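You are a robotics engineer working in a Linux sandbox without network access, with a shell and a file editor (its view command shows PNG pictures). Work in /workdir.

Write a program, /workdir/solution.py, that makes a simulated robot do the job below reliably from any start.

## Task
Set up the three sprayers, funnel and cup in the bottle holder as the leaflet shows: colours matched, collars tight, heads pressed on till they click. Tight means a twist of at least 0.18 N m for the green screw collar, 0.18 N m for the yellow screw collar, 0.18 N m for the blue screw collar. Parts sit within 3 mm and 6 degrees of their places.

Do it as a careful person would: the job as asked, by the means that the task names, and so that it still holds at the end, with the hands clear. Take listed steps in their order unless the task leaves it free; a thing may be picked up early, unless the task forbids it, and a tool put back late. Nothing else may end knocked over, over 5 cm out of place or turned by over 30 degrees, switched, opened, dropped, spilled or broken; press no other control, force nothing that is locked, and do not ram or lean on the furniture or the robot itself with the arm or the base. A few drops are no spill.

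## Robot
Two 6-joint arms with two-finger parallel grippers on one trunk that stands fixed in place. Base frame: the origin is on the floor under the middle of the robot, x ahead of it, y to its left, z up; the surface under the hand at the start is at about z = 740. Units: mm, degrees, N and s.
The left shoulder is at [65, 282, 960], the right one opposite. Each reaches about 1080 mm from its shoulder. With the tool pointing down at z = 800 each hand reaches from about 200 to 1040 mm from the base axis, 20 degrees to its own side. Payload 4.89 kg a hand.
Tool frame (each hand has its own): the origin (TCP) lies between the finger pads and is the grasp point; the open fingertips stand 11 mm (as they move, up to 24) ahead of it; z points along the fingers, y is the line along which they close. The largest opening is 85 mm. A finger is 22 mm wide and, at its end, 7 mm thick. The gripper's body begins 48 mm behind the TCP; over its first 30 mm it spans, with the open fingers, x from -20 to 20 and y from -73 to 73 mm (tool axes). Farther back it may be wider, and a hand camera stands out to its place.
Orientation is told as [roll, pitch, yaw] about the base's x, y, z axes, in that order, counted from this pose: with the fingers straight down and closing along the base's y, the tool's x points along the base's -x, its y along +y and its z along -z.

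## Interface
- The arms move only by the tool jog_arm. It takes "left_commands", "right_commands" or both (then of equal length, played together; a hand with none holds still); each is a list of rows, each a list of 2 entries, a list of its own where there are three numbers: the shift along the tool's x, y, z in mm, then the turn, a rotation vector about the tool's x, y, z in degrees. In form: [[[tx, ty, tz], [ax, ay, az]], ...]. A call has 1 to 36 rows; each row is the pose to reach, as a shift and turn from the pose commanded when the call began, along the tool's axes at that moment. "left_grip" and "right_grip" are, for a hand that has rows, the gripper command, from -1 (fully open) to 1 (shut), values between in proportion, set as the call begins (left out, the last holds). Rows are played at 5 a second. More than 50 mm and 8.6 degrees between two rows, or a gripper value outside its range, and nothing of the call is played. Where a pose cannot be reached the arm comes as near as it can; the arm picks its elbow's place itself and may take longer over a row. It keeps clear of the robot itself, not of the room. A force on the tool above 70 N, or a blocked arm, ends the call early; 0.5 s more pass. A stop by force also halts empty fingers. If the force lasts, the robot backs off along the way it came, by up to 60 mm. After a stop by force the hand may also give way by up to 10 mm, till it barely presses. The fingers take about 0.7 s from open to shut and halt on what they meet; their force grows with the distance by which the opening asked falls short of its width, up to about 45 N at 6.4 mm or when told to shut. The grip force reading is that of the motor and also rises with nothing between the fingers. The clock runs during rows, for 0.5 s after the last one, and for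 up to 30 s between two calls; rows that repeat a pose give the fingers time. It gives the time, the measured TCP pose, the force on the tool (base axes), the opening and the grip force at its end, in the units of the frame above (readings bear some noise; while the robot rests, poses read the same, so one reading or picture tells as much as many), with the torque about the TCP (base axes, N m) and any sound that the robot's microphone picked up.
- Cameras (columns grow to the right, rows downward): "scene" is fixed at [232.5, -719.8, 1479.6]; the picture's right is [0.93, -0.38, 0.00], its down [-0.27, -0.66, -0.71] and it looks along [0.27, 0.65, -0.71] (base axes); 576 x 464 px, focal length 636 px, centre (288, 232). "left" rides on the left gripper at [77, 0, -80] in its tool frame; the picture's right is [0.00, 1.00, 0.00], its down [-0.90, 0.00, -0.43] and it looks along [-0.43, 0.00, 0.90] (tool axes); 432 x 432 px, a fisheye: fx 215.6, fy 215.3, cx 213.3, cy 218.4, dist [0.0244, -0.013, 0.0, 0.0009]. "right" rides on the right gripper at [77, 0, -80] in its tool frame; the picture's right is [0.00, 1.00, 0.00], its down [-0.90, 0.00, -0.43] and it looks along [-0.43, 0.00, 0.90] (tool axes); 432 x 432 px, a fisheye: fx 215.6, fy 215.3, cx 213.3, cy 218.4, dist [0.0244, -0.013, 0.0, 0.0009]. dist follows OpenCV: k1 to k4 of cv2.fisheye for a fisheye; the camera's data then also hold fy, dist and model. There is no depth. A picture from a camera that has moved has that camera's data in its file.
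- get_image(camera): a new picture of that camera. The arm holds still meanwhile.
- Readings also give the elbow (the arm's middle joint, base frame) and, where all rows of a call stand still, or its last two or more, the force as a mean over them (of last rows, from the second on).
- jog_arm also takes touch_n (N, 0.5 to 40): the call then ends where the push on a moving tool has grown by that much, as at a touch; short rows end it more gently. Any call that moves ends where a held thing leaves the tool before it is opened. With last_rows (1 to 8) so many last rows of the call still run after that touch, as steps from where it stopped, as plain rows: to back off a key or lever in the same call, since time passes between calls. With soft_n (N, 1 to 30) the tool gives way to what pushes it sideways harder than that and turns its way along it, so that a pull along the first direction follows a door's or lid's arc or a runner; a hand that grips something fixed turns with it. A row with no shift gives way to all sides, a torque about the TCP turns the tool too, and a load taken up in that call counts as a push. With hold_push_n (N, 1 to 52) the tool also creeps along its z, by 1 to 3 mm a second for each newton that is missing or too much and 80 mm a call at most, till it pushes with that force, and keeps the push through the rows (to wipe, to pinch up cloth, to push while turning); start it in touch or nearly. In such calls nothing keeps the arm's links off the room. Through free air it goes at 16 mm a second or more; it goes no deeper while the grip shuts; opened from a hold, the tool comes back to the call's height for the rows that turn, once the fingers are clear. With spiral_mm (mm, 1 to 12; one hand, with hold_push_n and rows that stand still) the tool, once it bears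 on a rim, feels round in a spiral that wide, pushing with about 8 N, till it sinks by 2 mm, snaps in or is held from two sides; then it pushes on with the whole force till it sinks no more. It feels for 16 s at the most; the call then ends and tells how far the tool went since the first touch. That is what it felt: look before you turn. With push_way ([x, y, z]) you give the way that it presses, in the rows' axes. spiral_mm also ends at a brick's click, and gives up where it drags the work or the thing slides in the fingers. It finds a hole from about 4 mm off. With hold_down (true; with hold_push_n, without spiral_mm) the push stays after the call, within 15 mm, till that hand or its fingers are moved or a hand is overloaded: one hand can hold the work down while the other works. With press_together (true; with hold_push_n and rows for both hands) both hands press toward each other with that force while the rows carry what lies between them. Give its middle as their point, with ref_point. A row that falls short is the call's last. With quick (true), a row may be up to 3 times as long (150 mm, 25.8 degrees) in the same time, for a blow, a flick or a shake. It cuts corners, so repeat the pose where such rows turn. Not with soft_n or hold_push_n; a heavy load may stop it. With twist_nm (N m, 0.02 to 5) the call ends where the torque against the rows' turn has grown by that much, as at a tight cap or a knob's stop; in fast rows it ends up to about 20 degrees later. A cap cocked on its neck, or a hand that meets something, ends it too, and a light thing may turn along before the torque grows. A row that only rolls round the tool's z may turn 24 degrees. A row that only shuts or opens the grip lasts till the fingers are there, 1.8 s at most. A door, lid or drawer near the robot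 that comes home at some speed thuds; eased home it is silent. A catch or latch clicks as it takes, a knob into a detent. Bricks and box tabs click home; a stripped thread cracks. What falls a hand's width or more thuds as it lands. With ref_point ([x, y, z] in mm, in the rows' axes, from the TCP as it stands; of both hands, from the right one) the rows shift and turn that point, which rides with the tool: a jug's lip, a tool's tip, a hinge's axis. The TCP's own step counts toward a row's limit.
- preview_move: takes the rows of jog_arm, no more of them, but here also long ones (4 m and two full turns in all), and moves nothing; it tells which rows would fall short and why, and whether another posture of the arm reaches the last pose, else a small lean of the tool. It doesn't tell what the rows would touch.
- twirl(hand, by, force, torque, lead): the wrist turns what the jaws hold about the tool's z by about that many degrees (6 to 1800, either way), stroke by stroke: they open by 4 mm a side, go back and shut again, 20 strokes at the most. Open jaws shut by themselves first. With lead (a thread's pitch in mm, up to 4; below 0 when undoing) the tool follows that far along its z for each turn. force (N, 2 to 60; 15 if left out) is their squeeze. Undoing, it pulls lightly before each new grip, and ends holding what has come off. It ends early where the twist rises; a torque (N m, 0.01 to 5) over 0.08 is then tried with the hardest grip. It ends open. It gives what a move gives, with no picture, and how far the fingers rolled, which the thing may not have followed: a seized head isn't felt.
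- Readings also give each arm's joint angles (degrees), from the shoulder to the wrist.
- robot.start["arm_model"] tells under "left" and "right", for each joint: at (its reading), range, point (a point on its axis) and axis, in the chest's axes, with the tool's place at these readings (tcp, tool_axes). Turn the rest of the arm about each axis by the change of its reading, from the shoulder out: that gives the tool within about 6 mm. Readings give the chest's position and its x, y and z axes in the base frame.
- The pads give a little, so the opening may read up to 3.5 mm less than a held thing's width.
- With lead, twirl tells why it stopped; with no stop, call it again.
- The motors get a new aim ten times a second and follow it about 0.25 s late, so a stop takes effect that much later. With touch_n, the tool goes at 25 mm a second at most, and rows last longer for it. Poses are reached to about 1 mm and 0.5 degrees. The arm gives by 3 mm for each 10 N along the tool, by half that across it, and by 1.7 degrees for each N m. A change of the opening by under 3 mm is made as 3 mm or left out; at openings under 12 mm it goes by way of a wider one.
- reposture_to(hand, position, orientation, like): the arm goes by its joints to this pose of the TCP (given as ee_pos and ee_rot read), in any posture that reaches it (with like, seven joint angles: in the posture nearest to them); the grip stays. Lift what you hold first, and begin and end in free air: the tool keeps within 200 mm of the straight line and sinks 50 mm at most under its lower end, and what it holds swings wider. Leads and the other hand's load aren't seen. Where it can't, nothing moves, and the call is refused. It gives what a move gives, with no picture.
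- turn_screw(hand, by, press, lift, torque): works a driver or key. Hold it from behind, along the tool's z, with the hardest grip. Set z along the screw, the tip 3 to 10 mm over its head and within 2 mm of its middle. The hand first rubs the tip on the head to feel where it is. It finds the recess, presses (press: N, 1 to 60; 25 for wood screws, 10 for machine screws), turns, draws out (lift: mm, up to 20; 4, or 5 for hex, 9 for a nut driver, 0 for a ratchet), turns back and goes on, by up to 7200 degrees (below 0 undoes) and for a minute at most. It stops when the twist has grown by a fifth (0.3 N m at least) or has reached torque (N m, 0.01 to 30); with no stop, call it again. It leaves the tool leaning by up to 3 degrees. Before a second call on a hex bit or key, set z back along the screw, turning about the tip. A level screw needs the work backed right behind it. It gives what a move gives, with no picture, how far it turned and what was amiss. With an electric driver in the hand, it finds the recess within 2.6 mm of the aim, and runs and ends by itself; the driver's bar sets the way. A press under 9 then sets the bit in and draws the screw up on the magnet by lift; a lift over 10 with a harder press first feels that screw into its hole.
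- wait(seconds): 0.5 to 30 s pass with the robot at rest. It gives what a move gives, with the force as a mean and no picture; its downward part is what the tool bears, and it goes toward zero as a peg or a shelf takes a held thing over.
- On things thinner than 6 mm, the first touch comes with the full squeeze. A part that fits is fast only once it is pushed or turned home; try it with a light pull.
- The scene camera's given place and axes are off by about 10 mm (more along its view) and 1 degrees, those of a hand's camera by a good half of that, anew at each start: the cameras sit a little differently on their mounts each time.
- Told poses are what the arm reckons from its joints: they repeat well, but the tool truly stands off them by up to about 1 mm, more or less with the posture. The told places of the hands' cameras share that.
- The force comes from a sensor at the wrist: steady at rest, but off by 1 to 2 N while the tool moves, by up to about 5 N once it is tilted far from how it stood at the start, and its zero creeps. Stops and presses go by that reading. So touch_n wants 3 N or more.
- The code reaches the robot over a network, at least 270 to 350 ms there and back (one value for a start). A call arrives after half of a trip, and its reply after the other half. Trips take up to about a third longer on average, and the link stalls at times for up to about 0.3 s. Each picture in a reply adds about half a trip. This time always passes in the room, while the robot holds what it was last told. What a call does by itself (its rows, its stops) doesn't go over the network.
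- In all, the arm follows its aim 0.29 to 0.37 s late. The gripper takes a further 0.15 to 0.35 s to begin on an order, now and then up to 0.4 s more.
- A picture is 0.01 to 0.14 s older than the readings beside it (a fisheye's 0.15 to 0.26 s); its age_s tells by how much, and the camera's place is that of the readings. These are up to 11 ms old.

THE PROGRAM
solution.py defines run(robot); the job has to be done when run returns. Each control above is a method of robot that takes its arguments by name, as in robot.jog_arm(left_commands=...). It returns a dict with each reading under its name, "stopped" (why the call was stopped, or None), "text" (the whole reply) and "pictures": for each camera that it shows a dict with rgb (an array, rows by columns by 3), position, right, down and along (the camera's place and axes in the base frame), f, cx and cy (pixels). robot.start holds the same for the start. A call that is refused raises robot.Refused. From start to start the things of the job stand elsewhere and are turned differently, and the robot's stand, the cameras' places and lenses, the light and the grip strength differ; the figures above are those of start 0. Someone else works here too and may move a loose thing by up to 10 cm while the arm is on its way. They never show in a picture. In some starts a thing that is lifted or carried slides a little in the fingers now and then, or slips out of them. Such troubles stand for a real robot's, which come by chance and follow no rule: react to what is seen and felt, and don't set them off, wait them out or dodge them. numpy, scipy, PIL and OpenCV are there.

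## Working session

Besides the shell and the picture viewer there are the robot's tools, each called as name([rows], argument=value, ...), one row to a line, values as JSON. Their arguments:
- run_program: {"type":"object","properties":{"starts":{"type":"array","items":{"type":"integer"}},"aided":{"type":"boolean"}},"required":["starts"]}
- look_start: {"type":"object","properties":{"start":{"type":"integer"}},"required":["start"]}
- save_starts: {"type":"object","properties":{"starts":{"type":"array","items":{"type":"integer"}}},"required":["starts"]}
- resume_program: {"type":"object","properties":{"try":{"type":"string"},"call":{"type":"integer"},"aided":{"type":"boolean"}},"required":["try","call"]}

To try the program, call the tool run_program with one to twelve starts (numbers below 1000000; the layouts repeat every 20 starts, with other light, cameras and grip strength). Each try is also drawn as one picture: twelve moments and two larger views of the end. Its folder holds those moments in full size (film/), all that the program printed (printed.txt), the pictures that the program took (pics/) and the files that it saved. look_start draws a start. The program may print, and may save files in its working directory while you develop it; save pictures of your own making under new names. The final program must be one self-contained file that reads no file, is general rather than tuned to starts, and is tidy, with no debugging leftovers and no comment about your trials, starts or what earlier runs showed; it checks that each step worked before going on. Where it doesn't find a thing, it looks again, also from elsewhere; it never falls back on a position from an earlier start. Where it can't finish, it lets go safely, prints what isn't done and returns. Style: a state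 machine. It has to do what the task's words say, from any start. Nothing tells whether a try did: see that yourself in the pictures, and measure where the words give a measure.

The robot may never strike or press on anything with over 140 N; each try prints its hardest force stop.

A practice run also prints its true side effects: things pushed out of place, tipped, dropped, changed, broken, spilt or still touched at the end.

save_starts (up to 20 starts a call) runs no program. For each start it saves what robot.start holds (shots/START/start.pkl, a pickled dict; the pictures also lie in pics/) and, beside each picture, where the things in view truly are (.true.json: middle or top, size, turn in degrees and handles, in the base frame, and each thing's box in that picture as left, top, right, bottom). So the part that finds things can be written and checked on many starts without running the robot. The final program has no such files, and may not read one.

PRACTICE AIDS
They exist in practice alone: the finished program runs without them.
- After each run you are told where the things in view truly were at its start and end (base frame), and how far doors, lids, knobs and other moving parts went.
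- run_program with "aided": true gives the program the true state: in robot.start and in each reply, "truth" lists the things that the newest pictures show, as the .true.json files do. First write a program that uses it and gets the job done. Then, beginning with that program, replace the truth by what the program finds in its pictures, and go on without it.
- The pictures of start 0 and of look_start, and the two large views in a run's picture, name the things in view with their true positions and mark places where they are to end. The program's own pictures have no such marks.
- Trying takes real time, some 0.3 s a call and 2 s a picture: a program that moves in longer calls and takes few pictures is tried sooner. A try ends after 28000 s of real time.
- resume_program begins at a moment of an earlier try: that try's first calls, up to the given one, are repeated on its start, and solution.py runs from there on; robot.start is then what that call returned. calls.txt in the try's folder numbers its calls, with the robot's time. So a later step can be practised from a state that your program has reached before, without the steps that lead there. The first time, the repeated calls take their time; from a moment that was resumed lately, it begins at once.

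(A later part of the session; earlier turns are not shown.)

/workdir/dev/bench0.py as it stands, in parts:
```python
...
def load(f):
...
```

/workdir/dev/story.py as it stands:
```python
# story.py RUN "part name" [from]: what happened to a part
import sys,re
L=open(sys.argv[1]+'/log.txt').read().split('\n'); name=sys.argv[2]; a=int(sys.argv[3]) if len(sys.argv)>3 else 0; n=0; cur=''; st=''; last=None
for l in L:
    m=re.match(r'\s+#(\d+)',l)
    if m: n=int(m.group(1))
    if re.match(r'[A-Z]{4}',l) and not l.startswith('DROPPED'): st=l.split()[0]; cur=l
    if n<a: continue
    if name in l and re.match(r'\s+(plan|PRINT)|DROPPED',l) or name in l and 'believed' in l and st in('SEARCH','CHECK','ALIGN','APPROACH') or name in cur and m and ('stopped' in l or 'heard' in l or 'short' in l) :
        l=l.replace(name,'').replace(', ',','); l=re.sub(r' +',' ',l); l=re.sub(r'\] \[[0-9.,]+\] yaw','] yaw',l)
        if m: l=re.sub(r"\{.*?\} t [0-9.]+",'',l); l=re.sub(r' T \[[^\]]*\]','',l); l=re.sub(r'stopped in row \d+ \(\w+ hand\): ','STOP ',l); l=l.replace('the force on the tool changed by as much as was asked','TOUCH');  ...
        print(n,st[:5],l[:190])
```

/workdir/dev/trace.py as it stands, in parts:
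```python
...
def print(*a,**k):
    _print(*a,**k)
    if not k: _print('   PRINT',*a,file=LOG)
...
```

```bash
cd /workdir/dev; cat src/20_shapes.py; python story.py ../runs/026_start10 "blue spray head" | cut -c1-220 | head -50
```

```text
# ---------------------------------------------------------------- the things and the hand (mm)

GREEN, YELLOW, BLUE, RED, WOOD, WHITE, DARK = range(7)
COLOUR_NAMES = {GREEN: "green", YELLOW: "yellow", BLUE: "blue"}

TABLE = 740.0
HOLDER_TOP, POCKET_FLOOR = 40.0, 6.0
POCKETS = {GREEN: (30.0, 90.0), YELLOW: (30.0, 0.0), BLUE: (30.0, -90.0)}
CUP_HOLE, FUNNEL_HOLE = (-37.0, 45.0), (-37.0, -45.0)
HOLES = [(spot, 22.5) for spot in POCKETS.values()] + [(CUP_HOLE, 18.1), (FUNNEL_HOLE, 6.0)]  # with their half widths
RACK_SLOTS = [(-57.0, 0, 10), (0, 0, 10), (57.0, 0, 10)]
PEG_HEIGHT = 41.5
ON_PEG = frame(PEG_HEIGHT * Z, turn(3 * Y))  # a loose head hangs its nose a little

HOLDER = Shape(
    [(np.vstack([rounded(66, 128, 7, 0), rounded(66, 128, 7, HOLDER_TOP)]), DARK)],
    [(rounded(22.5, 22.5, 3.5, HOLDER_TOP, at), DARK) for at in POCKETS.values()]
    + [(rounded(5.75, 22.4, 0.1, HOLDER_TOP, (x - 31.5, y)), colour) for colour, (x, y) in POCKETS.items()]
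    + [(circle(18.1, HOLDER_TOP, CUP_HOLE), DARK), (circle(6.0, HOLDER_TOP, FUNNEL_HOLE), DARK)])
RACK = Shape([(box((-84, 84), (-30, 30), (0, 8)), WOOD), (box((-84, 84), (-22, 22), (114, 122)), WOOD),
              (box((-84, -75), (-22, 22), (7, 115)), WOOD), (box((75, 84), (-22, 22), (7, 115)), WOOD)])
STAND = Shape([(box((-101, 101), (-51, 51), (0, 10)), WOOD)])
BLOCK = Shape([(box((-26, 26), (-26, 26), (0, 40)), WOOD)], [(circle(6, 40), DARK)])
LEAFLET = Shape([(extrude([(0, 0), (152, 264), (160, 264), (160, 0)], 212), WHITE)])
SHEET = Shape([(extrude([(0, 0), (152, 264), (154, 263), (2, 0)], 212), WHITE)])
PEG = Shape([(lathe((9, 0), (9, PEG_HEIGHT), count=12), WOOD), (lathe((5, 40), (5, 52), count=12), WOOD)])

TUBE = Shape([(lathe((11.6, 112.5), (11.6, 122)), WHITE), (lathe((7.6, 103), (7.6, 113), count=16), WHITE),
              (lathe((3.1, 8), (3.1, 104), count=10), WHITE), (lathe((3.3, 0), (3.3, 8), count=10), DARK)])
CUP = Shape([(lathe((17.4, 0), (17.7, 56)), WHITE)], [(circle(14.3, 56), DARK)])
FUNNEL = Shape([(lathe((5, 27.3), (22.8, 51), (23.4, 61.7)), RED), (lathe((5.4, 1), (5.2, 28), count=12), RED)])


def hoop(outer, inner, bottom, top, count=12):
    """The convex pieces of a ring."""
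    rims = np.stack([circle(radius, z, count=2 * count) for radius in (outer, inner) for z in (bottom, top)])
    return [rims[:, np.arange(2 * k, 2 * k + 3) % (2 * count)].reshape(-1, 3) for k in range(count)]


def bottle_shape(colour):
    body = np.vstack([rounded(20.4, 20.4, 7.8, 0), rounded(21.9, 21.9, 8.8, 2), rounded(21.9, 21.9, 8.8, 88),
                      rounded(17.2, 17.2, 8.3, 98.7)])
    return Shape([(body, colour), (lathe((12.3, 97), (12.3, 121)), colour)], [(circle(8.6, 121), DARK)])


def ring_shape(colour):
    return Shape([(piece, colour) for piece in hoop(17.6, 12.65, 0.6, 9.3)])


def collar_shape(colour):
    return Shape([(lathe((16.5, 0.7), (16.5, 22.2), (15.7, 24.2)), colour), (lathe((5.6, 23), (5.6, 34.5)), WHITE)])


def head_shape(colour):
    body = extrude([(-21.2, 19.3), (35.4, 23.1), (36.7, 37.4), (2.2, 42.3), (-25.9, 33.9)], 10.6)
    return Shape([(body, colour), (box((35.5, 48.1), (-6.3, 6.3), (24, 37)), WHITE),
                  (lathe((11.7, 0), (11.7, 9)), WHITE), (lathe((10, 8), (10, 22)), WHITE),
                  (extrude([(24.2, 23), (31.2, 23.3), (41, -13.1), (37, -13.4)], 4), WHITE)])


@dataclass(frozen=True)
class Hold:
    """A place where the fingers can take a part."""
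    middle: tuple
    width: float
    depth: float  # how far past the middle the fingertips reach when they come from above
    azimuth: float = 0.0  # of the line along which they close, from the part's y
    room: float = 15.0  # how much wider they open


@dataclass(frozen=True)
class Kind:
    name: str
    sides: int  # how often it looks the same in one turn about its axis; 0 if it is round
    holds: tuple  # the best one first
    lying: tuple  # the turns (rotation vectors) that lay it on its side
    entry: float  # height of its foot over the table where it begins to go in
    seat: float  # and where it comes to rest
    slack: float  # from how far above that it may be let go
    stands: bool = True  # on the bare table

    @property
    def depth(self):
        return self.entry - self.seat


ON_ITS_SIDE = ((0, 90, 0),)
FUNNELS = Kind("funnel", 0, (Hold((0, 0, 56), 47, 13), Hold((0, 0, 14), 11, 8)), ((0, 71, 0),),
               entry=HOLDER_TOP, seat=11, slack=12, stands=False)
CUPS = Kind("cup", 0, (Hold((0, 0, 48), 35, 11), Hold((0, 0, 28), 35, 11), Hold((0, 0, 10), 35, 8)), ON_ITS_SIDE,
            entry=HOLDER_TOP, seat=POCKET_FLOOR, slack=14)
BOTTLES = Kind("bottle", 4, (Hold((0, 0, 80), 44, 16), Hold((0, 0, 50), 44, 14), Hold((0, 0, 20), 44, 14)), ON_ITS_SIDE,
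               entry=HOLDER_TOP, seat=POCKET_FLOOR, slack=14)
RINGS = Kind("neck ring", 0, (Hold((0, 0, 6), 35, 4.4),), ON_ITS_SIDE, entry=127, seat=104, slack=11)
TUBES = Kind("dip tube", 0, (Hold((0, 0, 118), 24, 4.4), Hold((0, 0, 85), 6, 6), Hold((0, 0, 30), 6, 6)), ((0, 85.6, 0),),
             entry=127, seat=14.5, slack=40, stands=False)
COLLARS = Kind("screw collar", 0, (Hold((0, 0, 14), 33, 9),), ON_ITS_SIDE, entry=136.5, seat=124, slack=6)
HEADS = Kind("spray head", 1, (Hold((0, 0, 31), 22, 12), Hold((0, 0, 31), 22, 12, 180), Hold((11, 0, 30), 74, 9, 90),
                               Hold((11, 0, 30), 74, 9, 270)), ((90, 0, 0), (-90, 0, 0)),
             entry=151.5, seat=142.5, slack=8.3, stands=False)
LEAFLET_STEPS = [(FUNNELS, CUPS), (BOTTLES,), (RINGS,), (TUBES,), (COLLARS,), (HEADS,)]

NOZZLE_HEADING = -90.0
TIGHT_COLLAR, THREAD_LEAD, COLLAR_TWIST = 117.0, 3.0, 0.25
FEWEST_DEGREES = 500  # a collar that is firm after less of a turn sits askew


def finger_reach(opening):
    """How far the fingertips stand ahead of the tool's origin at this opening."""
    return np.sqrt(57.5 ** 2 - (opening / 2 - 5.65) ** 2) - 33.0


@functools.lru_cache(maxsize=None)
def hand_shape(opening):
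    """The gripper with its camera and wrist, in the tool frame."""
    tip, pad = finger_reach(opening), opening / 2
    knuckle = 68.0 + 5.0 * (opening / 85.0) ** 2
    solids = [box((-20, 20), (-25, 25), (-48, -100)), box((-20, 20), (-43, 43), (-70, -100)),
              lathe((40, -97), (40, -200), count=12), lathe((60, -195), (60, -290), count=8),
              box((64, 102), (-15, 15), (-82, -118)), box((35, 70), (-10, 10), (-100, -128)),
              box((-58, -30), (-16, 16), (-80, -122))]
    for side in (np.array([1, 1, 1]), np.array([1, -1, 1])):
        solids += [
            side * np.vstack([box((-11, 11), (pad, pad + 7), (tip,)),
                              box((-11, 11), (pad, pad + 14), (tip - 9, tip - 40))]),
            side * np.vstack([box((-14, 14), (pad, pad + 18), (tip - 37,)),
                              box((-14, 14), (pad, pad + 34), (tip - 45, tip - 54))]),
            side * np.vstack([box((-20, 20), (pad - 1, pad + 14), (tip - 44,)), box((-20, 20), (6, 21), (-82,))]),
            side * np.vstack([box((-10, 10), (pad + 18, pad + 34), (tip - 48,)),
                              box((-10, 10), (40, knuckle), (-72, -93))])]
    return Shape([(corners, DARK) for corners in solids])
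830 CHOOS  plan 0.22 right pick [ 591.9 -213. 825.1] hold [ 0 0 31] 22 leans [3,0] place 0.0 [680.4 -91. 882.5] tilt 3
835 APPRO  believed [ 589.9 -222.4 795.3] tilt 3 truth [589.0,-221.0,796.0] yaw -105.0 tilt 3
841 CARRY DROPPED 4/11 [680.2 -91.6 925.7]
841 CARRY  PRINT The is not in the fingers.
861 SEARC  believed [ 644.1 -182.2 763. ] tilt 94 truth [644.0,-181.0,762.0] yaw -63.0 tilt 93
878 CHOOS  plan 16.29 right pick [ 649. -175.6 781.1] hold [ 7. 0. 22.] 44 leans [0,0] place 16.0 [ 398.1 -233.8 754.8] tilt 94
881 APPRO  believed [ 644.2 -181.9 763. ] tilt 94 truth [644.0,-181.0,762.0] yaw -63.0 tilt 93
889 ALIGN  PRINT The has slid in the fingers.
889 ALIGN  believed [ 410.4 -220.7 767.2] tilt 96 truth [409.0,-219.0,767.0] yaw -2.0 tilt 96
890 INSER  #890 jog_arm right 6  [406.2,-212.4,771.5] [0.2,-5.2,14.8] F [-0.5,0.7,-0.4] op 45.6 STOP TOUCH
893 CHECK  believed [ 409.4 -220.1 754.6] tilt 94 MISSING truth [409.0,-218.0,751.0] yaw -1.0 tilt 91
911 SEARC  believed [ 409.1 -219.1 751.4] tilt 90 truth [409.0,-218.0,751.0] yaw -1.0 tilt 91
911 CHOOS  plan 8.62 right pick [ 409.8 -194.2 760. ] hold [11 0 30] 74 leans [48,42] place 4.0 [ 665. -229.8 781.5] tilt 90
914 APPRO  believed [ 409.5 -218.9 751.4] tilt 90 truth [409.0,-218.0,751.0] yaw -1.0 tilt 91
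922 CARRY  #922 jog_arm right 3  [655.6,-241.3,866.3] [-0.4,-42.1,0.2] F [-1.2,1.4,0.7] op 74.8 STOP TOUCH
926 CARRY  #926 jog_arm right 2  [656.4,-241.9,866.0] [-0.3,-42.0,0.1] F [-1.1,1.2,0.6] op 74.8 STOP TOUCH
932 ALIGN  believed [ 409.5 -219.5 774.5] tilt 90 truth [409.0,-219.0,775.0] yaw -1.0 tilt 91
933 INSER  #933 jog_arm right 9  [410.0,-193.9,760.2] [0.9,48.0,88.9] F [-0.6,1.7,5.0] op 74.8 STOP TOUCH
936 CHECK  believed [ 409.3 -219.2 751.4] tilt 90 MISSING truth [409.0,-219.0,751.0] yaw -1.0 tilt 91
955 SEARC  believed [ 408.9 -219.5 751.7] tilt 90 truth [409.0,-219.0,751.0] yaw -1.0 tilt 91
955 CHOOS  plan 8.62 right pick [ 409.6 -194.5 760.2] hold [11 0 30] 74 leans [48,42] place 4.0 [ 520.1 -190.8 781.5] tilt 90
958 APPRO  believed [ 409.5 -219.4 751.7] tilt 90 truth [409.0,-219.0,751.0] yaw -1.0 tilt 91
967 ALIGN  believed [ 523.4 -202.1 821.6] tilt 0 truth [523.0,-201.0,822.0] yaw -75.0 tilt 1
968 INSER  #968 jog_arm right 9  [514.2,-203.6,831.4] [0.1,-42.1,14.9] F [-0.3,1.9,-0.6] op 74.8 STOP TOUCH
969 INSER  #969 jog_arm right 5  [514.0,-203.6,831.4] [0.1,-42.1,14.9] F [-0.4,2.2,-0.5] op 74.8 STOP TOUCH
970 INSER  #970 jog_arm right 5  [509.1,-205.9,820.3] [0.4,-42.8,14.7] F [-1.0,1.9,-1.4] op 74.8 the right tool went since the first touch: [-5.2,-2.3,-11.2] | STOP it sank and bears again,or is held 
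973 CHECK  believed [ 523.2 -201.5 796. ] tilt 0 MISSING truth [485.0,-210.0,755.0] yaw -84.0 tilt 99
991 SEARC  believed [ 485.8 -211.4 756.1] tilt 100 truth [485.0,-210.0,755.0] yaw -84.0 tilt 99
991 CHOOS  plan 9.37 left pick [ 460. -213.9 760.6] hold [11 0 30] 74 leans [52,48] place 4.0 [ 520.1 -190.8 781.5] tilt 100
999 APPRO  believed [ 484.5 -211.8 756.1] tilt 100 truth [485.0,-210.0,755.0] yaw -84.0 tilt 99
1008 ALIGN  believed [ 531.1 -188.3 823.1] tilt 0 truth [532.0,-189.0,822.0] yaw 16.0 tilt 1
1009 INSER  #1009 jog_arm left 10  [528.3,-179.5,832.4] [0.0,-47.7,-74.9] F [2.7,-5.2,-3.4] op 74.8 STOP TOUCH
1010 INSER  #1010 jog_arm left 5  [528.2,-179.1,832.4] [0.1,-47.9,-75.0] F [2.6,-5.3,-2.7] op 74.8 STOP TOUCH
1011 INSER  #1011 jog_arm left 5  [523.1,-179.8,821.2] [0.0,-48.3,-75.1] F [3.0,-4.9,-2.7] op 74.8 the left tool went since the first touch: [-5.0,-0.9,-10.9] | STOP it sank and bears again,or is held 
1014 CHECK  believed [ 530.6 -187.7 796. ] tilt 0 MISSING truth [495.0,-233.0,760.0] yaw -85.0 tilt 112
1031 SEARC  believed [ 493.5 -232.7 765.5] tilt 115 truth [495.0,-233.0,760.0] yaw -85.0 tilt 112
1031 CHOOS  plan 13.87 right pick [ 480. -233.9 765.1] hold [11 0 30] 74 leans [5,0] place 12.623843522702215 [ 398.9 -147.5 770.3] tilt 115
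1039 APPRO  believed [ 493.3 -233.5 765.5] tilt 115 truth [495.0,-233.0,760.0] yaw -85.0 tilt 112
1047 ALIGN  believed [ 410.4 -161. 777.3] tilt 120 truth [409.0,-158.0,773.0] yaw 1.0 tilt 118
1048 INSER  #1048 jog_arm right 7  [410.0,-174.3,765.2] [0.3,-0.1,90.0] F [-0.1,1.6,0.4] op 74.8 STOP TOUCH
1051 CHECK  believed [ 409.7 -160.1 763.1] tilt 120 MISSING truth [410.0,-155.0,751.0] yaw 1.0 tilt 91
1069 SEARC  believed [ 410.1 -155.9 751.6] tilt 90 truth [410.0,-155.0,751.0] yaw 1.0 tilt 91
1069 CHOOS  plan 8.64 right pick [ 410.4 -180.9 759.9] hold [11 0 30] 74 leans [48,42] place 4.0 [ 520.1 -190.8 781.5] tilt 90
1073 APPRO  believed [ 410.2 -156. 751.6] tilt 90 truth [410.0,-155.0,751.0] yaw 1.0 tilt 91
1082 ALIGN  believed [ 517.8 -180.4 821.9] tilt 0 truth [517.0,-180.0,820.0] yaw 105.0 tilt 0
1083 INSER  #1083 jog_arm right 10  [509.4,-182.1,833.0] [0.2,-42.0,14.8] F [-0.1,1.6,-0.9] op 74.8 STOP TOUCH
1084 INSER  #1084 jog_arm right 6  [509.1,-182.1,833.0] [0.2,-42.0,14.8] F [-0.5,1.3,-0.7] op 74.8 STOP TOUCH
1085 INSER  #1085 jog_arm right 5  [506.0,-182.3,821.7] [-0.6,-42.5,15.4] F [-0.8,2.0,-1.1] op 74.8 the right tool went since the first touch: [-2.9,-0.1,-11.1] | STOP it sank and bears again,or is hel
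1088 CHECK  believed [ 517. -180. 796.] tilt 0 MISSING truth [485.0,-178.0,754.0] yaw 52.0 tilt 96
1106 SEARC  believed [ 485.3 -179.5 754.7] tilt 96 truth [485.0,-178.0,754.0] yaw 52.0 tilt 96
```

```bash
cd /workdir/dev; cat short.py; python short.py ../runs/026_start10/log.txt 484 560 | cut -c1-230; cat trace.py
```

```text
import sys,re
# short.py log [from] [to] : compact view
L=open(sys.argv[1]).read().split('\n'); a=int(sys.argv[2]) if len(sys.argv)>2 else 0; b=int(sys.argv[3]) if len(sys.argv)>3 else 10**9; n=0
for l in L:
    m=re.match(r'\s+#(\d+)',l)
    if m: n=int(m.group(1))
    if a<=n<=b:
        l=l.replace('jog_arm ','').replace('the force on the tool changed by as much as was asked','TOUCH').replace("'",'').replace(', ',',')
        l=re.sub(r"; the commanded pose now lies on the row.s line[^|]*",'',l.replace('rows line',"row's line")); l=re.sub(r' T \[[^\]]*\]','',l) if 'twirl' not in l else l
        l=re.sub(r'(left|right) joints allow[^\]]*\]','',l); l=re.sub(r'stopped in row \d+ \(\w+ hand\): ','STOP ',l); l=re.sub(r'(\.\d\d)\d+',r'\1',l)
        print(l[:400])
   #484 left 15 {} t 1691.8 [414.1,145.1,937.8] [0.0,10.1,80.0] F [0.8,-1.4,-2.0] op 39.2 
   #485 picture 160 left
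   believed green dip tube [412.3 118.  748.3] tilt 86  truth [413.0,120.0,748.0] [728.0,769.0] yaw 96.0 tilt 86
CHOOSE green dip tube cpu 562
   plan green dip tube 9.94 left pick [486.5 118.2 767.5] hold [  0   0 118] 24 leans [32,54] place 0.0 [680.7  89.  754.5] tilt 86
APPROACH green dip tube cpu 564
   #486 left 15 {left_grip: 0.08} t 1724.3 [486.1,118.2,929.9] [0.0,31.8,-0.2] F [1.3,0.8,-0.6] op 38.8 
   #487 left 10 {touch_n: 12} t 1729.2 [486.7,118.3,832.2] [0.0,31.8,0.4] F [1.7,0.9,0.1] op 38.8 
   #488 picture 161 left
   believed green dip tube [412.7 119.4 748.3] tilt 86  truth [413.0,120.0,748.0] [728.0,769.0] yaw 96.0 tilt 86
GRIP green dip tube cpu 564
   #489 left 14 {touch_n: 6} t 1733.4 [487.1,120.3,767.5] [0.0,31.8,0.4] F [1.3,0.4,0.0] op 38.8 
   #490 left 2 {left_grip: 1.0} t 1735.5 [487.2,120.3,767.4] [0.0,31.8,0.4] F [1.2,0.5,0.2] op 23.2 
   #491 picture 162 left
   believed green dip tube [412.7 119.4 748.3] tilt 86  truth [412.0,120.0,748.0] [728.0,769.0] yaw 96.0 tilt 86
CARRY green dip tube cpu 564
   #492 left 3 {} t 1737.6 [487.2,119.9,797.7] [0.0,31.8,0.4] F [1.3,1.1,-0.7] op 23.2 
   #493 left 1 {} t 1740.1 [487.2,119.9,797.4] [0.0,31.8,0.4] F [1.5,1.0,-0.6] op 23.2 
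   #494 left 21 {} t 1745.4 [667.2,93.1,1038.1] [0.0,-53.7,-14.9] F [-0.3,-3.6,-3.1] op 23.2 
   #495 left 3 {touch_n: 12} t 1747.2 [668.2,92.8,1018.0] [-0.1,-53.7,-14.9] F [0.1,-3.2,-2.4] op 23.2 
ALIGN green dip tube cpu 565
   #496 picture 163 left
   believed green dip tube [681.   89.3 942.7] tilt 0  truth [681.0,90.0,942.0] [881.0,1003.0] yaw 133.0 tilt 1
INSERT green dip tube cpu 566
   #497 left 18 {touch_n: 6} t 1752.6 [668.7,92.8,949.3] [-0.1,-53.7,-14.9] F [-0.1,-3.4,-2.4] op 23.2 
   #498 left 17 {touch_n: 6} t 1756.9 [667.7,93.1,891.9] [-0.1,-54.0,-14.9] F [-0.2,-3.2,-0.4] op 23.2 STOP TOUCH
RELEASE green dip tube cpu 566
   #499 left 2 {left_grip: 0.08} t 1758.7 [668.4,93.0,891.5] [0.0,-53.9,-14.9] F [0.1,-3.6,-3.0] op 38.8 
   #500 left 4 {} t 1760.5 [668.7,92.9,956.6] [0.0,-53.9,-14.9] F [-0.1,-3.1,-3.5] op 38.8 
CHECK green dip tube cpu 566
   #501 picture 164 left
   believed green dip tube [682.   88.9 815.5] tilt 0 MISSING truth [681.0,90.0,816.0] [755.0,877.0] yaw 133.0 tilt 0
CHOOSE green dip tube cpu 566
SEARCH green dip tube cpu 566
   #502 left 21 {} t 1766.2 [710.1,136.3,938.4] [0.1,-14.8,-120.1] F [0.8,-1.2,-1.8] op 38.8 
   #503 picture 165 left
   #504 left 15 {} t 1770.7 [642.8,128.3,939.6] [-0.1,-14.9,-45.0] F [1.0,-1.5,-2.4] op 38.8 
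   #505 picture 166 left
   #506 left 19 {} t 1776.0 [643.4,49.8,939.1] [0.1,-14.9,45.1] F [0.5,-0.4,-1.6] op 38.8 
   #507 picture 167 left
   #508 left 14 {} t 1780.3 [709.2,41.1,939.3] [0.0,-14.9,119.9] F [0.7,0.2,-0.9] op 38.8 
   #509 picture 168 left
   #510 left 22 {} t 1813.4 [684.0,54.6,970.1] [10.0,1.2,-4.5] F [1.0,-0.2,-1.6] op 38.8 
   #511 left 22 {} t 1818.8 [656.5,68.0,1002.8] [0.0,10.3,-134.9] F [0.7,-1.1,-2.2] op 38.8 
   #512 picture 169 left
   #513 left 11 {} t 1822.6 [678.5,61.2,1003.6] [0.1,10.0,-80.1] F [1.0,-0.3,-1.4] op 38.8 
   #514 picture 170 left
   #515 left 15 {} t 1827.1 [699.9,86.5,1003.3] [0.1,10.0,-0.2] F [0.8,-0.7,-1.0] op 38.8 
   #516 picture 171 left
   #517 left 15 {} t 1831.7 [678.5,111.4,1002.6] [0.0,10.1,80.3] F [0.9,-1.0,-1.8] op 38.8 
   #518 picture 172 left
   believed green dip tube [677.4  86.9 817.4] tilt 3  truth [681.0,90.0,816.0] [755.0,877.0] yaw 133.0 tilt 0
CHOOSE green dip tube cpu 618
   plan green dip tube 0.23 left pick [681.1  89.1 895. ] hold [  0   0 118] 24 leans [3,0] place 0.0 [680.7  89.  754.5] tilt 3
APPROACH green dip tube cpu 618
   #519 left 17 {left_grip: 0.08} t 1861.3 [681.0,88.8,960.1] [-2.4,2.2,-15.3] F [0.5,-0.3,-1.5] op 38.8 
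   #520 picture 173 left
   believed green dip tube [677.3  87.9 817.4] tilt 3  truth [681.0,90.0,816.0] [755.0,877.0] yaw 133.0 tilt 0
GRIP green dip tube cpu 618
   #521 left 15 {touch_n: 6} t 1865.9 [681.5,89.9,895.1] [-2.5,2.2,-15.3] F [0.9,-0.4,-1.2] op 38.8 
   #522 left 2 {left_grip: 1.0} t 1867.7 [681.5,89.9,895.0] [-2.5,2.2,-15.3] F [0.9,-1.0,-1.5] op 23.2 
   #523 picture 174 left
   believed green dip tube [677.3  87.9 817.4] tilt 3  truth [681.0,90.0,816.0] [755.0,877.0] yaw 133.0 tilt 0
CARRY green dip tube cpu 618
   #524 left 3 {} t 1869.8 [680.8,89.8,925.5] [-2.5,2.2,-15.3] F [0.7,-0.4,-1.7] op 23.2 
   #525 left 9 {} t 1872.5 [681.5,88.4,1039.4] [0.1,0.0,-15.3] F [0.3,-0.1,-2.0] op 23.2 
   #526 left 2 {touch_n: 12} t 1874.3 [681.5,89.2,1019.9] [0.1,0.0,-14.8] F [0.9,-0.5,-1.2] op 23.2 
ALIGN green dip tube cpu 618
   #527 picture 175 left
   believed green dip tube [681.   89.5 942.4] tilt 0  truth [685.0,92.0,941.0] [879.0,1003.0] yaw 133.0 tilt 3
INSERT green dip tube cpu 618
   #528 left 18 {touch_n: 6} t 1877.2 [681.7,88.2,1006.2] [0.1,0.0,-14.8] F [0.3,-0.4,0.6] op 23.2 STOP TOUCH
   #529 left 16 {touch_n: 6} t 1878.6 [681.7,88.3,1006.0] [0.1,0.0,-14.8] F [0.8,-0.6,0.8] op 23.2 STOP TOUCH
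   #530 left 5 {hold_push_n: 9,spiral_mm: 5} t 1896.2 [677.7,85.3,1004.6] [0.6,-0.2,-14.8] F [1.1,0.7,6.1] op 23.2 the left tool went since the first touch: [-3.8,-3.1,-0.9]
   #531 left 3 {} t 1897.8 [681.3,87.7,1005.0] [-0.3,0.1,-15.3] F [0.0,-0.4,5.6] op 23.2 
   #532 left 2 {} t 1899.3 [681.0,87.8,1015.5] [-0.5,0.2,-15.3] F [0.8,-0.4,-2.0] op 23.2 
ALIGN green dip tube cpu 618
   #533 picture 176 left
   believed green dip tube [680.   87.  937.9] tilt 1  truth [685.0,90.0,937.0] [875.0,999.0] yaw 133.0 tilt 4
INSERT green dip tube cpu 618
   #534 left 18 {touch_n: 6} t 1901.9 [682.9,87.2,1006.3] [-0.4,0.2,-15.3] F [0.4,-0.8,0.4] op 23.2 STOP TOUCH
   #535 left 16 {touch_n: 6} t 1903.5 [682.8,87.2,1006.0] [-0.4,0.2,-15.3] F [0.5,-0.5,0.7] op 23.2 STOP TOUCH
   #536 left 5 {hold_push_n: 9,spiral_mm: 5} t 1921.1 [678.8,84.0,1005.2] [-0.1,0.0,-15.2] F [0.9,0.3,5.1] op 23.2 the left tool went since the first touch: [-4.0,-3.3,-0.6]
   #537 left 3 {} t 1922.8 [682.2,87.5,1004.8] [-0.5,0.1,-15.3] F [0.2,-1.1,5.0] op 23.2 
   #538 left 2 {} t 1924.2 [682.2,87.4,1016.3] [-0.4,0.2,-15.3] F [0.7,-0.5,-2.1] op 23.2 
ALIGN green dip tube cpu 618
   #539 picture 177 left
   believed green dip tube [681.5  87.1 938.9] tilt 1  truth [688.0,89.0,938.0] [876.0,1000.0] yaw 133.0 tilt 5
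INSERT green dip tube cpu 619
   #540 left 18 {touch_n: 6} t 1926.7 [679.6,87.8,1006.1] [-0.4,0.2,-15.3] F [0.8,-0.8,-0.7] op 23.2 STOP TOUCH
   #541 left 16 {touch_n: 6} t 1928.1 [679.7,87.8,1005.8] [-0.4,0.2,-15.3] F [0.3,-0.8,0.2] op 23.2 STOP TOUCH
   #542 left 5 {hold_push_n: 9,spiral_mm: 5} t 1945.7 [674.3,87.3,1004.0] [-0.3,0.0,-15.1] F [1.1,-0.9,5.6] op 23.2 the left tool went since the first touch: [-5.0,-0.5,-1.2]
   #543 left 3 {} t 1947.3 [679.7,87.6,1004.3] [-0.2,0.1,-15.1] F [-0.2,-1.6,6.6] op 23.2 
   #544 left 2 {} t 1948.7 [679.5,88.7,1016.3] [0.1,0.3,-15.1] F [0.4,-0.9,-1.9] op 23.2 
ALIGN green dip tube cpu 619
   #545 picture 178 left
   believed green dip tube [678.8  88.8 938.9] tilt 0  truth [687.0,91.0,938.0] [876.0,1001.0] yaw 132.0 tilt 7
INSERT green dip tube cpu 619
   #546 left 18 {touch_n: 6} t 1952.2 [681.3,89.5,992.7] [0.1,0.0,-15.1] F [0.3,-0.4,0.2] op 23.2 STOP TOUCH
   #547 left 14 {touch_n: 6} t 1953.6 [681.2,89.5,992.4] [0.2,0.0,-15.1] F [0.9,-1.0,0.3] op 23.2 STOP TOUCH
   #548 left 5 {hold_push_n: 9,spiral_mm: 5} t 1969.8 [682.9,92.5,915.8] [0.3,-1.8,-15.0] F [1.2,-0.6,-0.5] op 23.2 the left tool went since the first touch: [1.4,3.2,-76.0] | STOP it sank and bears again,or is held from two sides
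RELEASE green dip tube cpu 619
   #549 left 2 {left_grip: 0.08} t 1971.6 [683.0,92.5,915.8] [0.3,-1.8,-15.0] F [1.1,-0.8,-1.3] op 39.2 
   #550 left 4 {} t 1973.4 [683.0,92.6,980.6] [0.3,-1.8,-15.0] F [1.0,-0.8,-1.9] op 39.2 
CHECK green dip tube cpu 619
   #551 picture 179 left
   believed green dip tube [680.6  88.7 815.5] tilt 0 MISSING truth [673.0,146.0,795.0] [738.0,852.0] yaw -63.0 tilt 143
CHOOSE green dip tube cpu 619
SEARCH green dip tube cpu 619
   #552 left 21 {} t 1979.1 [708.5,136.6,938.5] [0.1,-15.2,-119.9] F [1.0,-1.4,-1.6] op 39.2 
   #553 picture 180 left
   #554 left 15 {} t 1983.7 [641.4,127.9,939.0] [0.1,-15.1,-45.1] F [1.4,-1.8,-2.5] op 39.2 
   #555 picture 181 left
   #556 left 19 {} t 1989.0 [641.7,49.6,939.5] [0.1,-15.2,44.8] F [0.4,-0.4,-1.6] op 39.2 
   #557 picture 182 left
   #558 left 14 {} t 1993.3 [708.0,41.2,938.0] [0.2,-15.2,120.2] F [1.0,-0.7,-1.1] op 39.2 
   #559 picture 183 left
   #560 left 24 {} t 2024.9 [672.3,135.7,936.4] [10.0,1.6,-8.4] F [1.3,-0.7,-1.1] op 39.2 


# ---- development only: logs calls, states and the errors against the truth
import pickle, time, re as _re
np.set_printoptions(precision=1,suppress=True,linewidth=200)
LOG=open('log.txt','w'); _print=print
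def print(*a,**k):
    _print(*a,**k)
    if not k: _print('   PRINT',*a,file=LOG)
def log(*a): print(*a,file=LOG,flush=True)
def ps(T): return np.round(T[:3,3],1),np.round(turn_vector(T[:3,:3]),1)
def tname(p): return {'funnel':'small red funnel','cup':'dosing cup'}.get(p.name,'dip tube' if getattr(p,'kind',None) is TUBES else p.name)
class Spy:
    def __init__(s,r): s.r=r; s.start=r.start; s.Refused=r.Refused; s.n=0; s.truth=r.start.get('truth'); s.pics=[]; s.job=None
    def __getattr__(s,name):
        f=getattr(s.r,name)
        def g(**k):
            r=f(**k); s.n+=1
            if r.get('truth'): s.truth=r['truth']
            if name=='get_image':
                h=k['camera']; a=[a for a in s.job.arms if a.side==h][0]
                s.pics.append(dict(n=s.n,side=h,picture=r['pictures'][h],opening=a.opening,truth=r.get('truth'),state=s.state,part=getattr(s.job.part,'name',None),held=s.job.held))
                log('   #%d picture %d'%(s.n,len(s.pics)-1),h)
            elif name!='preview_move':
                h=k.get('hand') or ('left' if 'left_commands' in k else 'right')
                o={a:b for a,b in k.items() if 'commands' not in a and a not in('hand','push_way')}
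                extra=[l for l in r['text'].split('\n') if l.strip() and 'joints allow' not in l and not l.startswith(('left_','right_','chest','time','truth'))]
                log('   #%d'%s.n,name,h,len(k.get(h+'_commands',[])),o,'t',r['time'],r[h+'_ee_pos'],r[h+'_ee_rot'],'F',r[h+'_contact_force'],'T',r[h+'_torque'],'op',r[h+'_opening'],' | '.join(extra)[:420])
            return r
        return g
def true_of(spy,p):
    c=[t for t in spy.truth or [] if t['name']==tname(p)]
    if not c or p.pose is None: return None
    return min(c,key=lambda t:np.linalg.norm(np.array(t['centre'])-p.middle))
def snapshot(job,spy):
    pickle.dump(dict(n=spy.n,cams={a.side:(a.camera.correction,a.camera.table_tint) for a in job.arms},
        things={t.name:(t.pose,t.missing,getattr(t,'done',None)) for t in [job.world.holder]+job.world.stands+job.world.parts},leaflets=[l.pose for l in job.world.leaflets],pegs=[l.pose for l in job.world.pegs]),open(('state%03d.pkl' if spy.n<1e6 else 'gaveup%03d.pkl')%(spy.n%1000000),'wb'))
def run(robot):
    spy=Spy(robot); job=Job(spy); spy.job=job; state=State.SURVEY; t0=time.process_time()
    if 'prepare' in globals(): state=prepare(job,spy) or state
    try:
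        while state is not State.DONE:
            spy.state=state.name; log(state.name,getattr(job.part,'name',''),'cpu %.0f'%(time.process_time()-t0))
            was=state; n=len(spy.pics); state=job.step(state)
            p=job.part
            if was is State.CHOOSE and state is State.APPROACH:
                log('   plan',p.name,round(job.plan.cost,2),job.plan.arm.side,'pick',(p.pose@job.plan.grasp)[:3,3],'hold',np.round(job.plan.hold.middle),round(job.plan.hold.width),'leans',[round(angle_between((T@job.plan.grasp)[:3,2],-Z)) for T in (p.pose,job.plan.goal)],'place',job.plan.place.cost,job.plan.goal[:3,3],'tilt',round(angle_between(p.pose[:3,2],Z)))
            if p is not None and len(spy.pics)>n:
                t=true_of(spy,p)
                if t: log('   believed',p.name,p.middle,'tilt %.0f'%angle_between(p.pose[:3,2],Z),'MISSING'*bool(p.missing),'truth',t['centre'],t.get('foot_top_z'),'yaw',t.get('yaw'),'tilt',t.get('tilt'))
            if state is State.CHOOSE: snapshot(job,spy)
    finally:
        pickle.dump(spy.pics,open('pics.pkl','wb'))
```

```bash
cd /workdir/dev; cat > /tmp/pegs.py <<'E'
import pickle,glob,numpy as np
np.set_printoptions(precision=1,suppress=True,linewidth=200)
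seen=set()
for run in sorted(glob.glob('/workdir/runs/02[2-6]_start*')):
    fs=sorted(glob.glob(run+'/state*.pkl'),key=lambda f:int(f.split('state')[-1][:-4]))
    if not fs: continue
    s=pickle.load(open(fs[0],'rb')); st=s['things']['head stand'][0]
    if st is None: print(run,'no stand'); continue
    print(run[-12:],st[:2,3],sorted([tuple(np.round((np.linalg.inv(st)@p)[:2,3],1)) for p in s['pegs']]))
E
python /tmp/pegs.py | sed 's/np.float64//g'; grep -n "peg\|PEG" src/*.py | cut -c1-200; python - <<'E'
import json,glob
f=sorted(glob.glob('/workdir/shots/10/pics/*.true.json'))
print(f)
for t in json.load(open(f[0])) if isinstance(json.load(open(f[0])),list) else json.load(open(f[0])).values(): print(str(t)[:300])
E
```

```text
s/022_start0 [ 628.6 -263.6] [((-75.9), (16.6)), ((-0.6), (16.3)), ((74.1), (16.1))]
s/022_start1 [ 650.4 -255.8] [((-74.8), (-15.6)), ((0.2), (-15.8)), ((75.5), (-16.1))]
/022_start13 [ 652.9 -369.4] [((-75.8), (16.6)), ((-0.7), (16.9)), ((74.2), (17.1))]
/022_start15 [ 643.3 -277.1] [((-75.8), (17.1)), ((-0.5), (17.2)), ((74.3), (17.4))]
/022_start18 [ 623.9 -269.7] [((-75.4), (16.2)), ((-0.8), (16.3)), ((74.3), (16.3))]
/022_start19 [ 664.1 -274.2] [((-75.6), (16.4)), ((-0.5), (16.3)), ((74.4), (16.3))]
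s/022_start2 [ 627.8 -217.2] [((-75.0), (16.7)), ((-0.0), (17.0)), ((74.9), (16.7))]
s/022_start5 [ 783.2 -172.6] [((-75.6), (15.8)), ((-0.4), (16.0)), ((74.5), (15.9))]
s/022_start6 [ 795.4 -181. ] [((-75.6), (16.5)), ((-0.4), (16.0)), ((74.9), (15.7))]
s/022_start9 [ 601.2 -322.9] [((-75.2), (-17.0)), ((0.0), (-17.0)), ((75.0), (-17.0))]
s/023_start2 [ 627.8 -217.2] [((-75.0), (16.7)), ((-0.0), (17.0)), ((74.9), (16.7))]
/024_start10 [ 588.5 -226.1] [((-75.2), (-15.9)), ((0.1), (-16.0)), ((75.0), (-16.8))]
/024_start11 [ 698.  -200.9] [((-76.0), (16.1)), ((-0.9), (16.4)), ((74.6), (16.2))]
/024_start12 [ 749.2 -282.8] [((-75.6), (16.5)), ((-0.6), (16.2)), ((74.6), (15.8))]
/024_start14 [ 688.6 -326.8] [((-75.3), (16.8)), ((-0.2), (16.7)), ((75.2), (16.1))]
/024_start16 [ 678.2 -179.6] [((-75.3), (16.7)), ((-0.3), (16.7)), ((74.7), (16.2))]
/024_start17 [ 746.4 -230.6] [((-75.0), (-16.3)), ((0.2), (-15.7)), ((75.2), (-15.8))]
s/024_start3 [ 606.2 -225.3] [((-74.8), (-17.2)), ((0.5), (-17.3)), ((75.2), (-16.7))]
s/024_start4 [ 584.6 -189.3] [((-74.5), (17.1)), ((0.4), (16.9)), ((75.6), (16.5))]
s/024_start7 [ 748.7 -188.3] [((-75.8), (16.0)), ((-0.7), (16.6)), ((74.5), (15.7))]
s/024_start8 [ 726.3 -221.5] [((-74.9), (-16.1)), ((0.2), (-16.1)), ((75.4), (-15.8))]
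s/025_start7 [ 748.7 -188.3] [((-75.8), (16.0)), ((-0.7), (16.6)), ((74.5), (15.7))]
/026_start10 [ 588.2 -226.4] [((-75.1), (-16.6)), ((-0.1), (-16.2)), ((75.0), (-16.8))]
/026_start11 [ 698.2 -200.9] [((-76.0), (16.3)), ((-0.8), (16.3)), ((74.4), (16.3))]
/026_start12 [ 749.3 -282.8] [((-75.5), (16.3)), ((-0.6), (16.4)), ((74.7), (15.7))]
/026_start14 [ 688.5 -326.8] [((-75.3), (16.8)), ((-0.2), (16.9)), ((75.1), (16.4))]
/026_start16 [ 678.  -179.7] [((-75.1), (16.7)), ((0.0), (16.5)), ((75.1), (16.2))]
/026_start17 [ 746.7 -231.3] [((-74.9), (-17.1)), ((0.1), (-16.6)), ((75.2), (-16.5))]
s/026_start3 [ 606.  -225.5] [((-74.6), (-17.5)), ((0.6), (-17.5)), ((75.4), (-16.7))]
s/026_start4 [ 584.5 -189.5] [((-74.5), (17.2)), ((0.3), (17.3)), ((75.5), (16.6))]
s/026_start7 [ 748.5 -188.3] [((-75.5), (16.3)), ((-0.4), (16.4)), ((74.8), (15.8))]
s/026_start8 [ 726.7 -221.5] [((-73.9), (-16.7)), ((1.0), (-16.5)), ((76.0), (-15.2))]
src/20_shapes.py:14:PEG_HEIGHT = 41.5
src/20_shapes.py:15:ON_PEG = frame(PEG_HEIGHT * Z, turn(3 * Y))  # a loose head hangs its nose a little
src/20_shapes.py:28:PEG = Shape([(lathe((9, 0), (9, PEG_HEIGHT), count=12), WOOD), (lathe((5, 40), (5, 52), count=12), WOOD)])
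src/40_world.py:65:        self.pegs, self.leaflets, self.clutter = [], [], None
src/40_world.py:68:        return [thing for thing in [self.holder] + self.stands + self.pegs + self.parts + self.leaflets
src/40_world.py:141:            poses = volume.candidates(thing.shape, [spin @ ON_PEG for spin in spins(1)], 3)
src/40_world.py:173:        open_things = self.pegs + [part for part in self.parts if part.kind is FUNNELS and part.done]
src/40_world.py:225:        self.note_pegs()
src/40_world.py:228:    def note_pegs(self):
src/40_world.py:229:        """Each head that stands at the height of the pegs tells where one of them is."""
src/40_world.py:231:            if head.kind is HEADS and not head.missing and upright(head.pose) and abs(head.pose[2, 3] - TABLE - PEG_HEIGHT) < 3:
src/40_world.py:233:                self.pegs = [peg for peg in self.pegs if np.linalg.norm(peg.pose[:3, 3] - foot) > 40]
src/40_world.py:234:                self.pegs.append(Thing("peg", PEG, frame(foot), missing=False))
src/60_plan.py:55:    pegs = [peg.pose @ spin for peg in world.pegs if world.handy(peg.middle, part, arms) for spin in spins(1, PEG_HEIGHT)
src/60_plan.py:56:            if not world.touches(apply(peg.pose @ spin, part.shape.skin), part, peg)] if part.kind is HEADS else []
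src/60_plan.py:57:    return [Place(np.array(pegs), DETOUR, 12.0)] if pegs else []
['/workdir/shots/10/pics/000_left.true.json', '/workdir/shots/10/pics/000_right.true.json', '/workdir/shots/10/pics/000_scene.true.json']
0.0
[{'name': 'green bottle', 'centre': [461.0, 49.0, 800.0], 'size': [44.0, 44.0, 121.0], 'yaw': 162.0, 'tilt': 0, 'foot_top_z': [740.0, 861.0], 'box': [84, 108, 148, 156]}, {'name': 'green neck ring', 'centre': [503.0, -64.0, 745.0], 'size': [35.0, 35.0, 10.0], 'yaw': -102.0, 'tilt': 0, 'foot_top_z': 
```

```bash
cd /workdir/dev; python short.py ../runs/026_start10/log.txt 828 975 | grep -v picture | cut -c1-200 | grep -v "^   #.* {} t" | head -90
```

```text
   #828 left 2 {left_grip: -0.12} t 3326.0 [679.3,-89.6,888.4] [0.6,0.1,4.5] F [1.3,-1.8,-1.8] op 48.4 
   believed blue screw collar [679.9 -89.7 874.6] tilt 0  truth [680.0,-89.0,874.0] [857.0,892.0] yaw 112.0 tilt 0
CHOOSE blue screw collar cpu 1119
   plan blue spray head 0.22 right pick [ 591.9 -213.   825.1] hold [ 0  0 31] 22 leans [3,0] place 0.0 [680.4 -91.  882.5] tilt 3
APPROACH blue spray head cpu 1119
   #833 right 16 {right_grip: 0.13} t 3340.4 [591.1,-212.7,929.8] [0.3,-3.1,75.2] F [-0.2,1.1,-0.5] op 36.0 
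   #834 right 4 {touch_n: 12} t 3342.9 [592.2,-213.1,890.5] [0.3,-3.2,75.2] F [-0.3,1.4,-0.2] op 36.0 
   believed blue spray head [ 589.9 -222.4  795.3] tilt 3  truth [589.0,-221.0,796.0] [766.0,826.0] yaw -105.0 tilt 3
GRIP blue spray head cpu 1119
   #836 right 13 {touch_n: 6} t 3347.0 [593.0,-213.1,825.4] [-0.1,-3.2,75.2] F [-0.1,0.8,-0.4] op 36.0 
   #837 right 2 {right_grip: 1.0} t 3348.8 [592.9,-213.1,825.3] [-0.1,-3.2,75.2] F [-0.1,0.7,-0.3] op 22.0 
   believed blue spray head [ 589.9 -222.4  795.3] tilt 3  truth [591.0,-221.0,796.0] [767.0,825.0] yaw -105.0 tilt 2
CARRY blue spray head cpu 1119
   #841 right 5 {right_grip: 0.29} t 3354.8 [680.0,-91.3,969.6] [-0.2,-0.1,89.8] F [-0.6,0.9,-0.4] op 29.6 
DROPPED blue spray head 4/11 [680.2 -91.6 925.7]
   PRINT The blue spray head is not in the fingers.
   #842 right 2 {right_grip: 0.13} t 3356.6 [679.9,-91.3,969.7] [-0.3,-0.2,89.8] F [-0.5,0.7,-0.4] op 36.8 
CHOOSE blue spray head cpu 1120
SEARCH blue spray head cpu 1120
   believed blue spray head [ 644.1 -182.2  763. ] tilt 94  truth [644.0,-181.0,762.0] [746.0,778.0] yaw -63.0 tilt 93
CHOOSE blue spray head cpu 1214
   plan yellow spray head 0.3 right pick [ 519.5 -193.   825.2] hold [ 0  0 31] 22 leans [3,0] place 0.0 [680.6  -1.  882.5] tilt 3
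APPROACH yellow spray head cpu 1218
   #862 right 8 {right_grip: 0.13} t 3468.8 [519.6,-192.7,930.2] [0.1,-2.9,75.1] F [-0.2,0.7,-0.6] op 36.8 
   #863 right 4 {touch_n: 12} t 3471.4 [518.9,-192.5,890.6] [0.2,-2.9,75.1] F [-0.2,0.8,0.0] op 36.8 
   believed yellow spray head [ 518.  -203.1  795.4] tilt 3  truth [518.0,-202.0,796.0] [765.0,826.0] yaw -105.0 tilt 4
GRIP yellow spray head cpu 1218
   #865 right 15 {touch_n: 6} t 3475.8 [520.0,-193.4,825.2] [0.2,-2.9,74.6] F [0.0,1.1,-0.8] op 36.8 
   #866 right 2 {right_grip: 1.0} t 3477.6 [521.3,-193.7,825.3] [0.2,-2.9,74.6] F [-0.2,0.9,-0.1] op 22.4 
   believed yellow spray head [ 518.  -203.1  795.4] tilt 3  truth [518.0,-202.0,796.0] [766.0,826.0] yaw -105.0 tilt 3
CARRY yellow spray head cpu 1218
   #870 right 3 {touch_n: 12} t 3485.2 [680.3,-0.9,949.4] [0.0,-0.1,90.1] F [0.0,0.9,-0.4] op 22.0 
ALIGN yellow spray head cpu 1218
   believed yellow spray head [680.6 -12.7 920.4] tilt 0  truth [680.0,-11.0,921.0] [892.0,949.0] yaw -90.0 tilt 1
INSERT yellow spray head cpu 1219
   #872 right 9 {touch_n: 6} t 3488.4 [680.5,0.0,931.2] [0.0,-0.1,90.1] F [-0.5,0.9,-1.1] op 22.0 STOP TOUCH
PRESS yellow spray head cpu 1219
   #875 right 12 {touch_n: 20} t 3493.0 [681.0,-0.0,925.4] [-0.1,0.3,89.6] F [-0.3,0.8,0.4] op 22.0 heard: snap | STOP TOUCH
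   believed yellow spray head [680.9 -11.9 902.6] tilt 0  truth [680.0,-10.0,896.0] [868.0,925.0] yaw -90.0 tilt 1
RELEASE yellow spray head cpu 1219
   #876 right 2 {right_grip: 0.13} t 3494.8 [681.0,-0.0,925.5] [0.0,0.3,89.6] F [-0.3,0.8,-0.6] op 36.8 
CHECK yellow spray head cpu 1219
   believed yellow spray head [680.6 -11.2 897. ] tilt 0  truth [680.0,-11.0,897.0] [869.0,925.0] yaw -90.0 tilt 0
CHOOSE yellow spray head cpu 1219
   plan blue spray head 16.29 right pick [ 649.  -175.6  781.1] hold [ 7.  0. 22.] 44 leans [0,0] place 16.0 [ 398.1 -233.8  754.8] tilt 94
APPROACH blue spray head cpu 1224
   #879 right 24 {right_grip: -0.17} t 3507.9 [649.1,-175.6,930.0] [0.0,0.1,-44.9] F [-0.7,0.7,-0.4] op 50.0 
   #880 right 9 {touch_n: 12} t 3512.2 [649.5,-175.7,845.5] [0.0,0.0,-44.9] F [-0.3,1.3,-0.1] op 49.6 
   believed blue spray head [ 644.2 -181.9  763. ] tilt 94  truth [644.0,-181.0,762.0] [746.0,778.0] yaw -63.0 tilt 93
GRIP blue spray head cpu 1224
   #882 right 15 {touch_n: 6} t 3516.8 [649.4,-175.6,780.8] [0.0,0.0,-44.4] F [-0.3,0.7,-0.2] op 49.6 
   #883 right 2 {right_grip: 1.0} t 3519.4 [649.4,-175.6,781.0] [0.0,0.1,-44.4] F [-0.2,0.9,-0.1] op 46.4 
   believed blue spray head [ 644.2 -181.9  763. ] tilt 94  truth [644.0,-181.0,762.0] [746.0,779.0] yaw -63.0 tilt 94
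CARRY blue spray head cpu 1224
   #888 right 7 {touch_n: 12} t 3531.5 [407.4,-212.4,786.4] [0.0,0.0,15.2] F [-0.5,0.6,-0.2] op 46.4 
ALIGN blue spray head cpu 1225
   PRINT The blue spray head has slid in the fingers.
   believed blue spray head [ 410.4 -220.7  767.2] tilt 96  truth [409.0,-219.0,767.0] [752.0,781.0] yaw -2.0 tilt 96
INSERT blue spray head cpu 1226
   #890 right 6 {touch_n: 6} t 3534.5 [406.2,-212.4,771.5] [0.2,-5.2,14.8] F [-0.5,0.7,-0.4] op 45.6 STOP TOUCH
RELEASE blue spray head cpu 1226
   #891 right 2 {right_grip: -0.17} t 3536.1 [405.5,-212.7,771.7] [0.2,-5.2,14.8] F [-0.4,0.5,-0.7] op 50.4 
CHECK blue spray head cpu 1226
   believed blue spray head [ 409.4 -220.1  754.6] tilt 94 MISSING truth [409.0,-218.0,751.0] [739.0,763.0] yaw -1.0 tilt 91
CHOOSE blue spray head cpu 1226
SEARCH blue spray head cpu 1226
   believed blue spray head [ 409.1 -219.1  751.4] tilt 90  truth [409.0,-218.0,751.0] [739.0,763.0] yaw -1.0 tilt 91
CHOOSE blue spray head cpu 1294
   plan blue spray head 8.62 right pick [ 409.8 -194.2  760. ] hold [11  0 30] 74 leans [48,42] place 4.0 [ 665.  -229.8  781.5] tilt 90
APPROACH blue spray head cpu 1297
   #912 right 8 {right_grip: -1.0} t 3644.1 [410.3,-194.0,930.0] [0.5,47.8,88.8] F [-0.2,1.0,4.1] op 85.2 
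   #913 right 11 {touch_n: 12} t 3649.2 [409.4,-193.6,824.7] [0.5,48.1,88.8] F [-0.8,1.1,3.8] op 85.2 
   believed blue spray head [ 409.5 -218.9  751.4] tilt 90  truth [409.0,-218.0,751.0] [739.0,763.0] yaw -1.0 tilt 91
GRIP blue spray head cpu 1297
   #915 right 13 {touch_n: 6} t 3653.3 [410.3,-193.9,760.1] [0.5,48.1,88.8] F [-0.9,1.2,4.3] op 85.2 
   #916 right 2 {right_grip: 1.0} t 3655.9 [410.3,-193.8,760.4] [0.6,48.0,88.8] F [-0.8,1.2,4.4] op 74.8 
   believed blue spray head [ 409.5 -218.9  751.4] tilt 90  truth [409.0,-218.0,752.0] [739.0,764.0] yaw -1.0 tilt 91
CARRY blue spray head cpu 1297
   #922 right 3 {touch_n: 12} t 3670.7 [655.6,-241.3,866.3] [-0.4,-42.1,0.2] F [-1.2,1.4,0.7] op 74.8 STOP TOUCH
   #925 right 13 {touch_n: 12} t 3681.0 [656.3,-241.5,867.2] [-0.2,-42.0,0.1] F [-1.2,1.0,-0.8] op 74.8 
   #926 right 2 {touch_n: 12} t 3682.5 [656.4,-241.9,866.0] [-0.3,-42.0,0.1] F [-1.1,1.2,0.6] op 74.8 STOP TOUCH
   #929 right 21 {touch_n: 12} t 3694.3 [502.4,-243.4,849.5] [-34.8,-1.2,39.4] F [-0.4,1.1,1.1] op 74.8 
   #930 right 20 {touch_n: 12} t 3699.9 [410.3,-193.6,804.1] [0.8,48.0,88.9] F [-0.3,0.9,3.5] op 74.8 
   #931 right 2 {touch_n: 12} t 3701.6 [410.0,-193.8,783.7] [0.8,48.0,88.9] F [-0.8,1.6,3.6] op 74.8 
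ALIGN blue spray head cpu 1302
   believed blue spray head [ 409.5 -219.5  774.5] tilt 90  truth [409.0,-219.0,775.0] [763.0,787.0] yaw -1.0 tilt 91
INSERT blue spray head cpu 1303
   #933 right 9 {touch_n: 6} t 3705.3 [410.0,-193.9,760.2] [0.9,48.0,88.9] F [-0.6,1.7,5.0] op 74.8 STOP TOUCH
RELEASE blue spray head cpu 1303
   #934 right 2 {right_grip: -1.0} t 3707.1 [410.0,-193.9,760.2] [0.8,48.0,88.9] F [-0.9,1.3,4.1] op 85.2 
```

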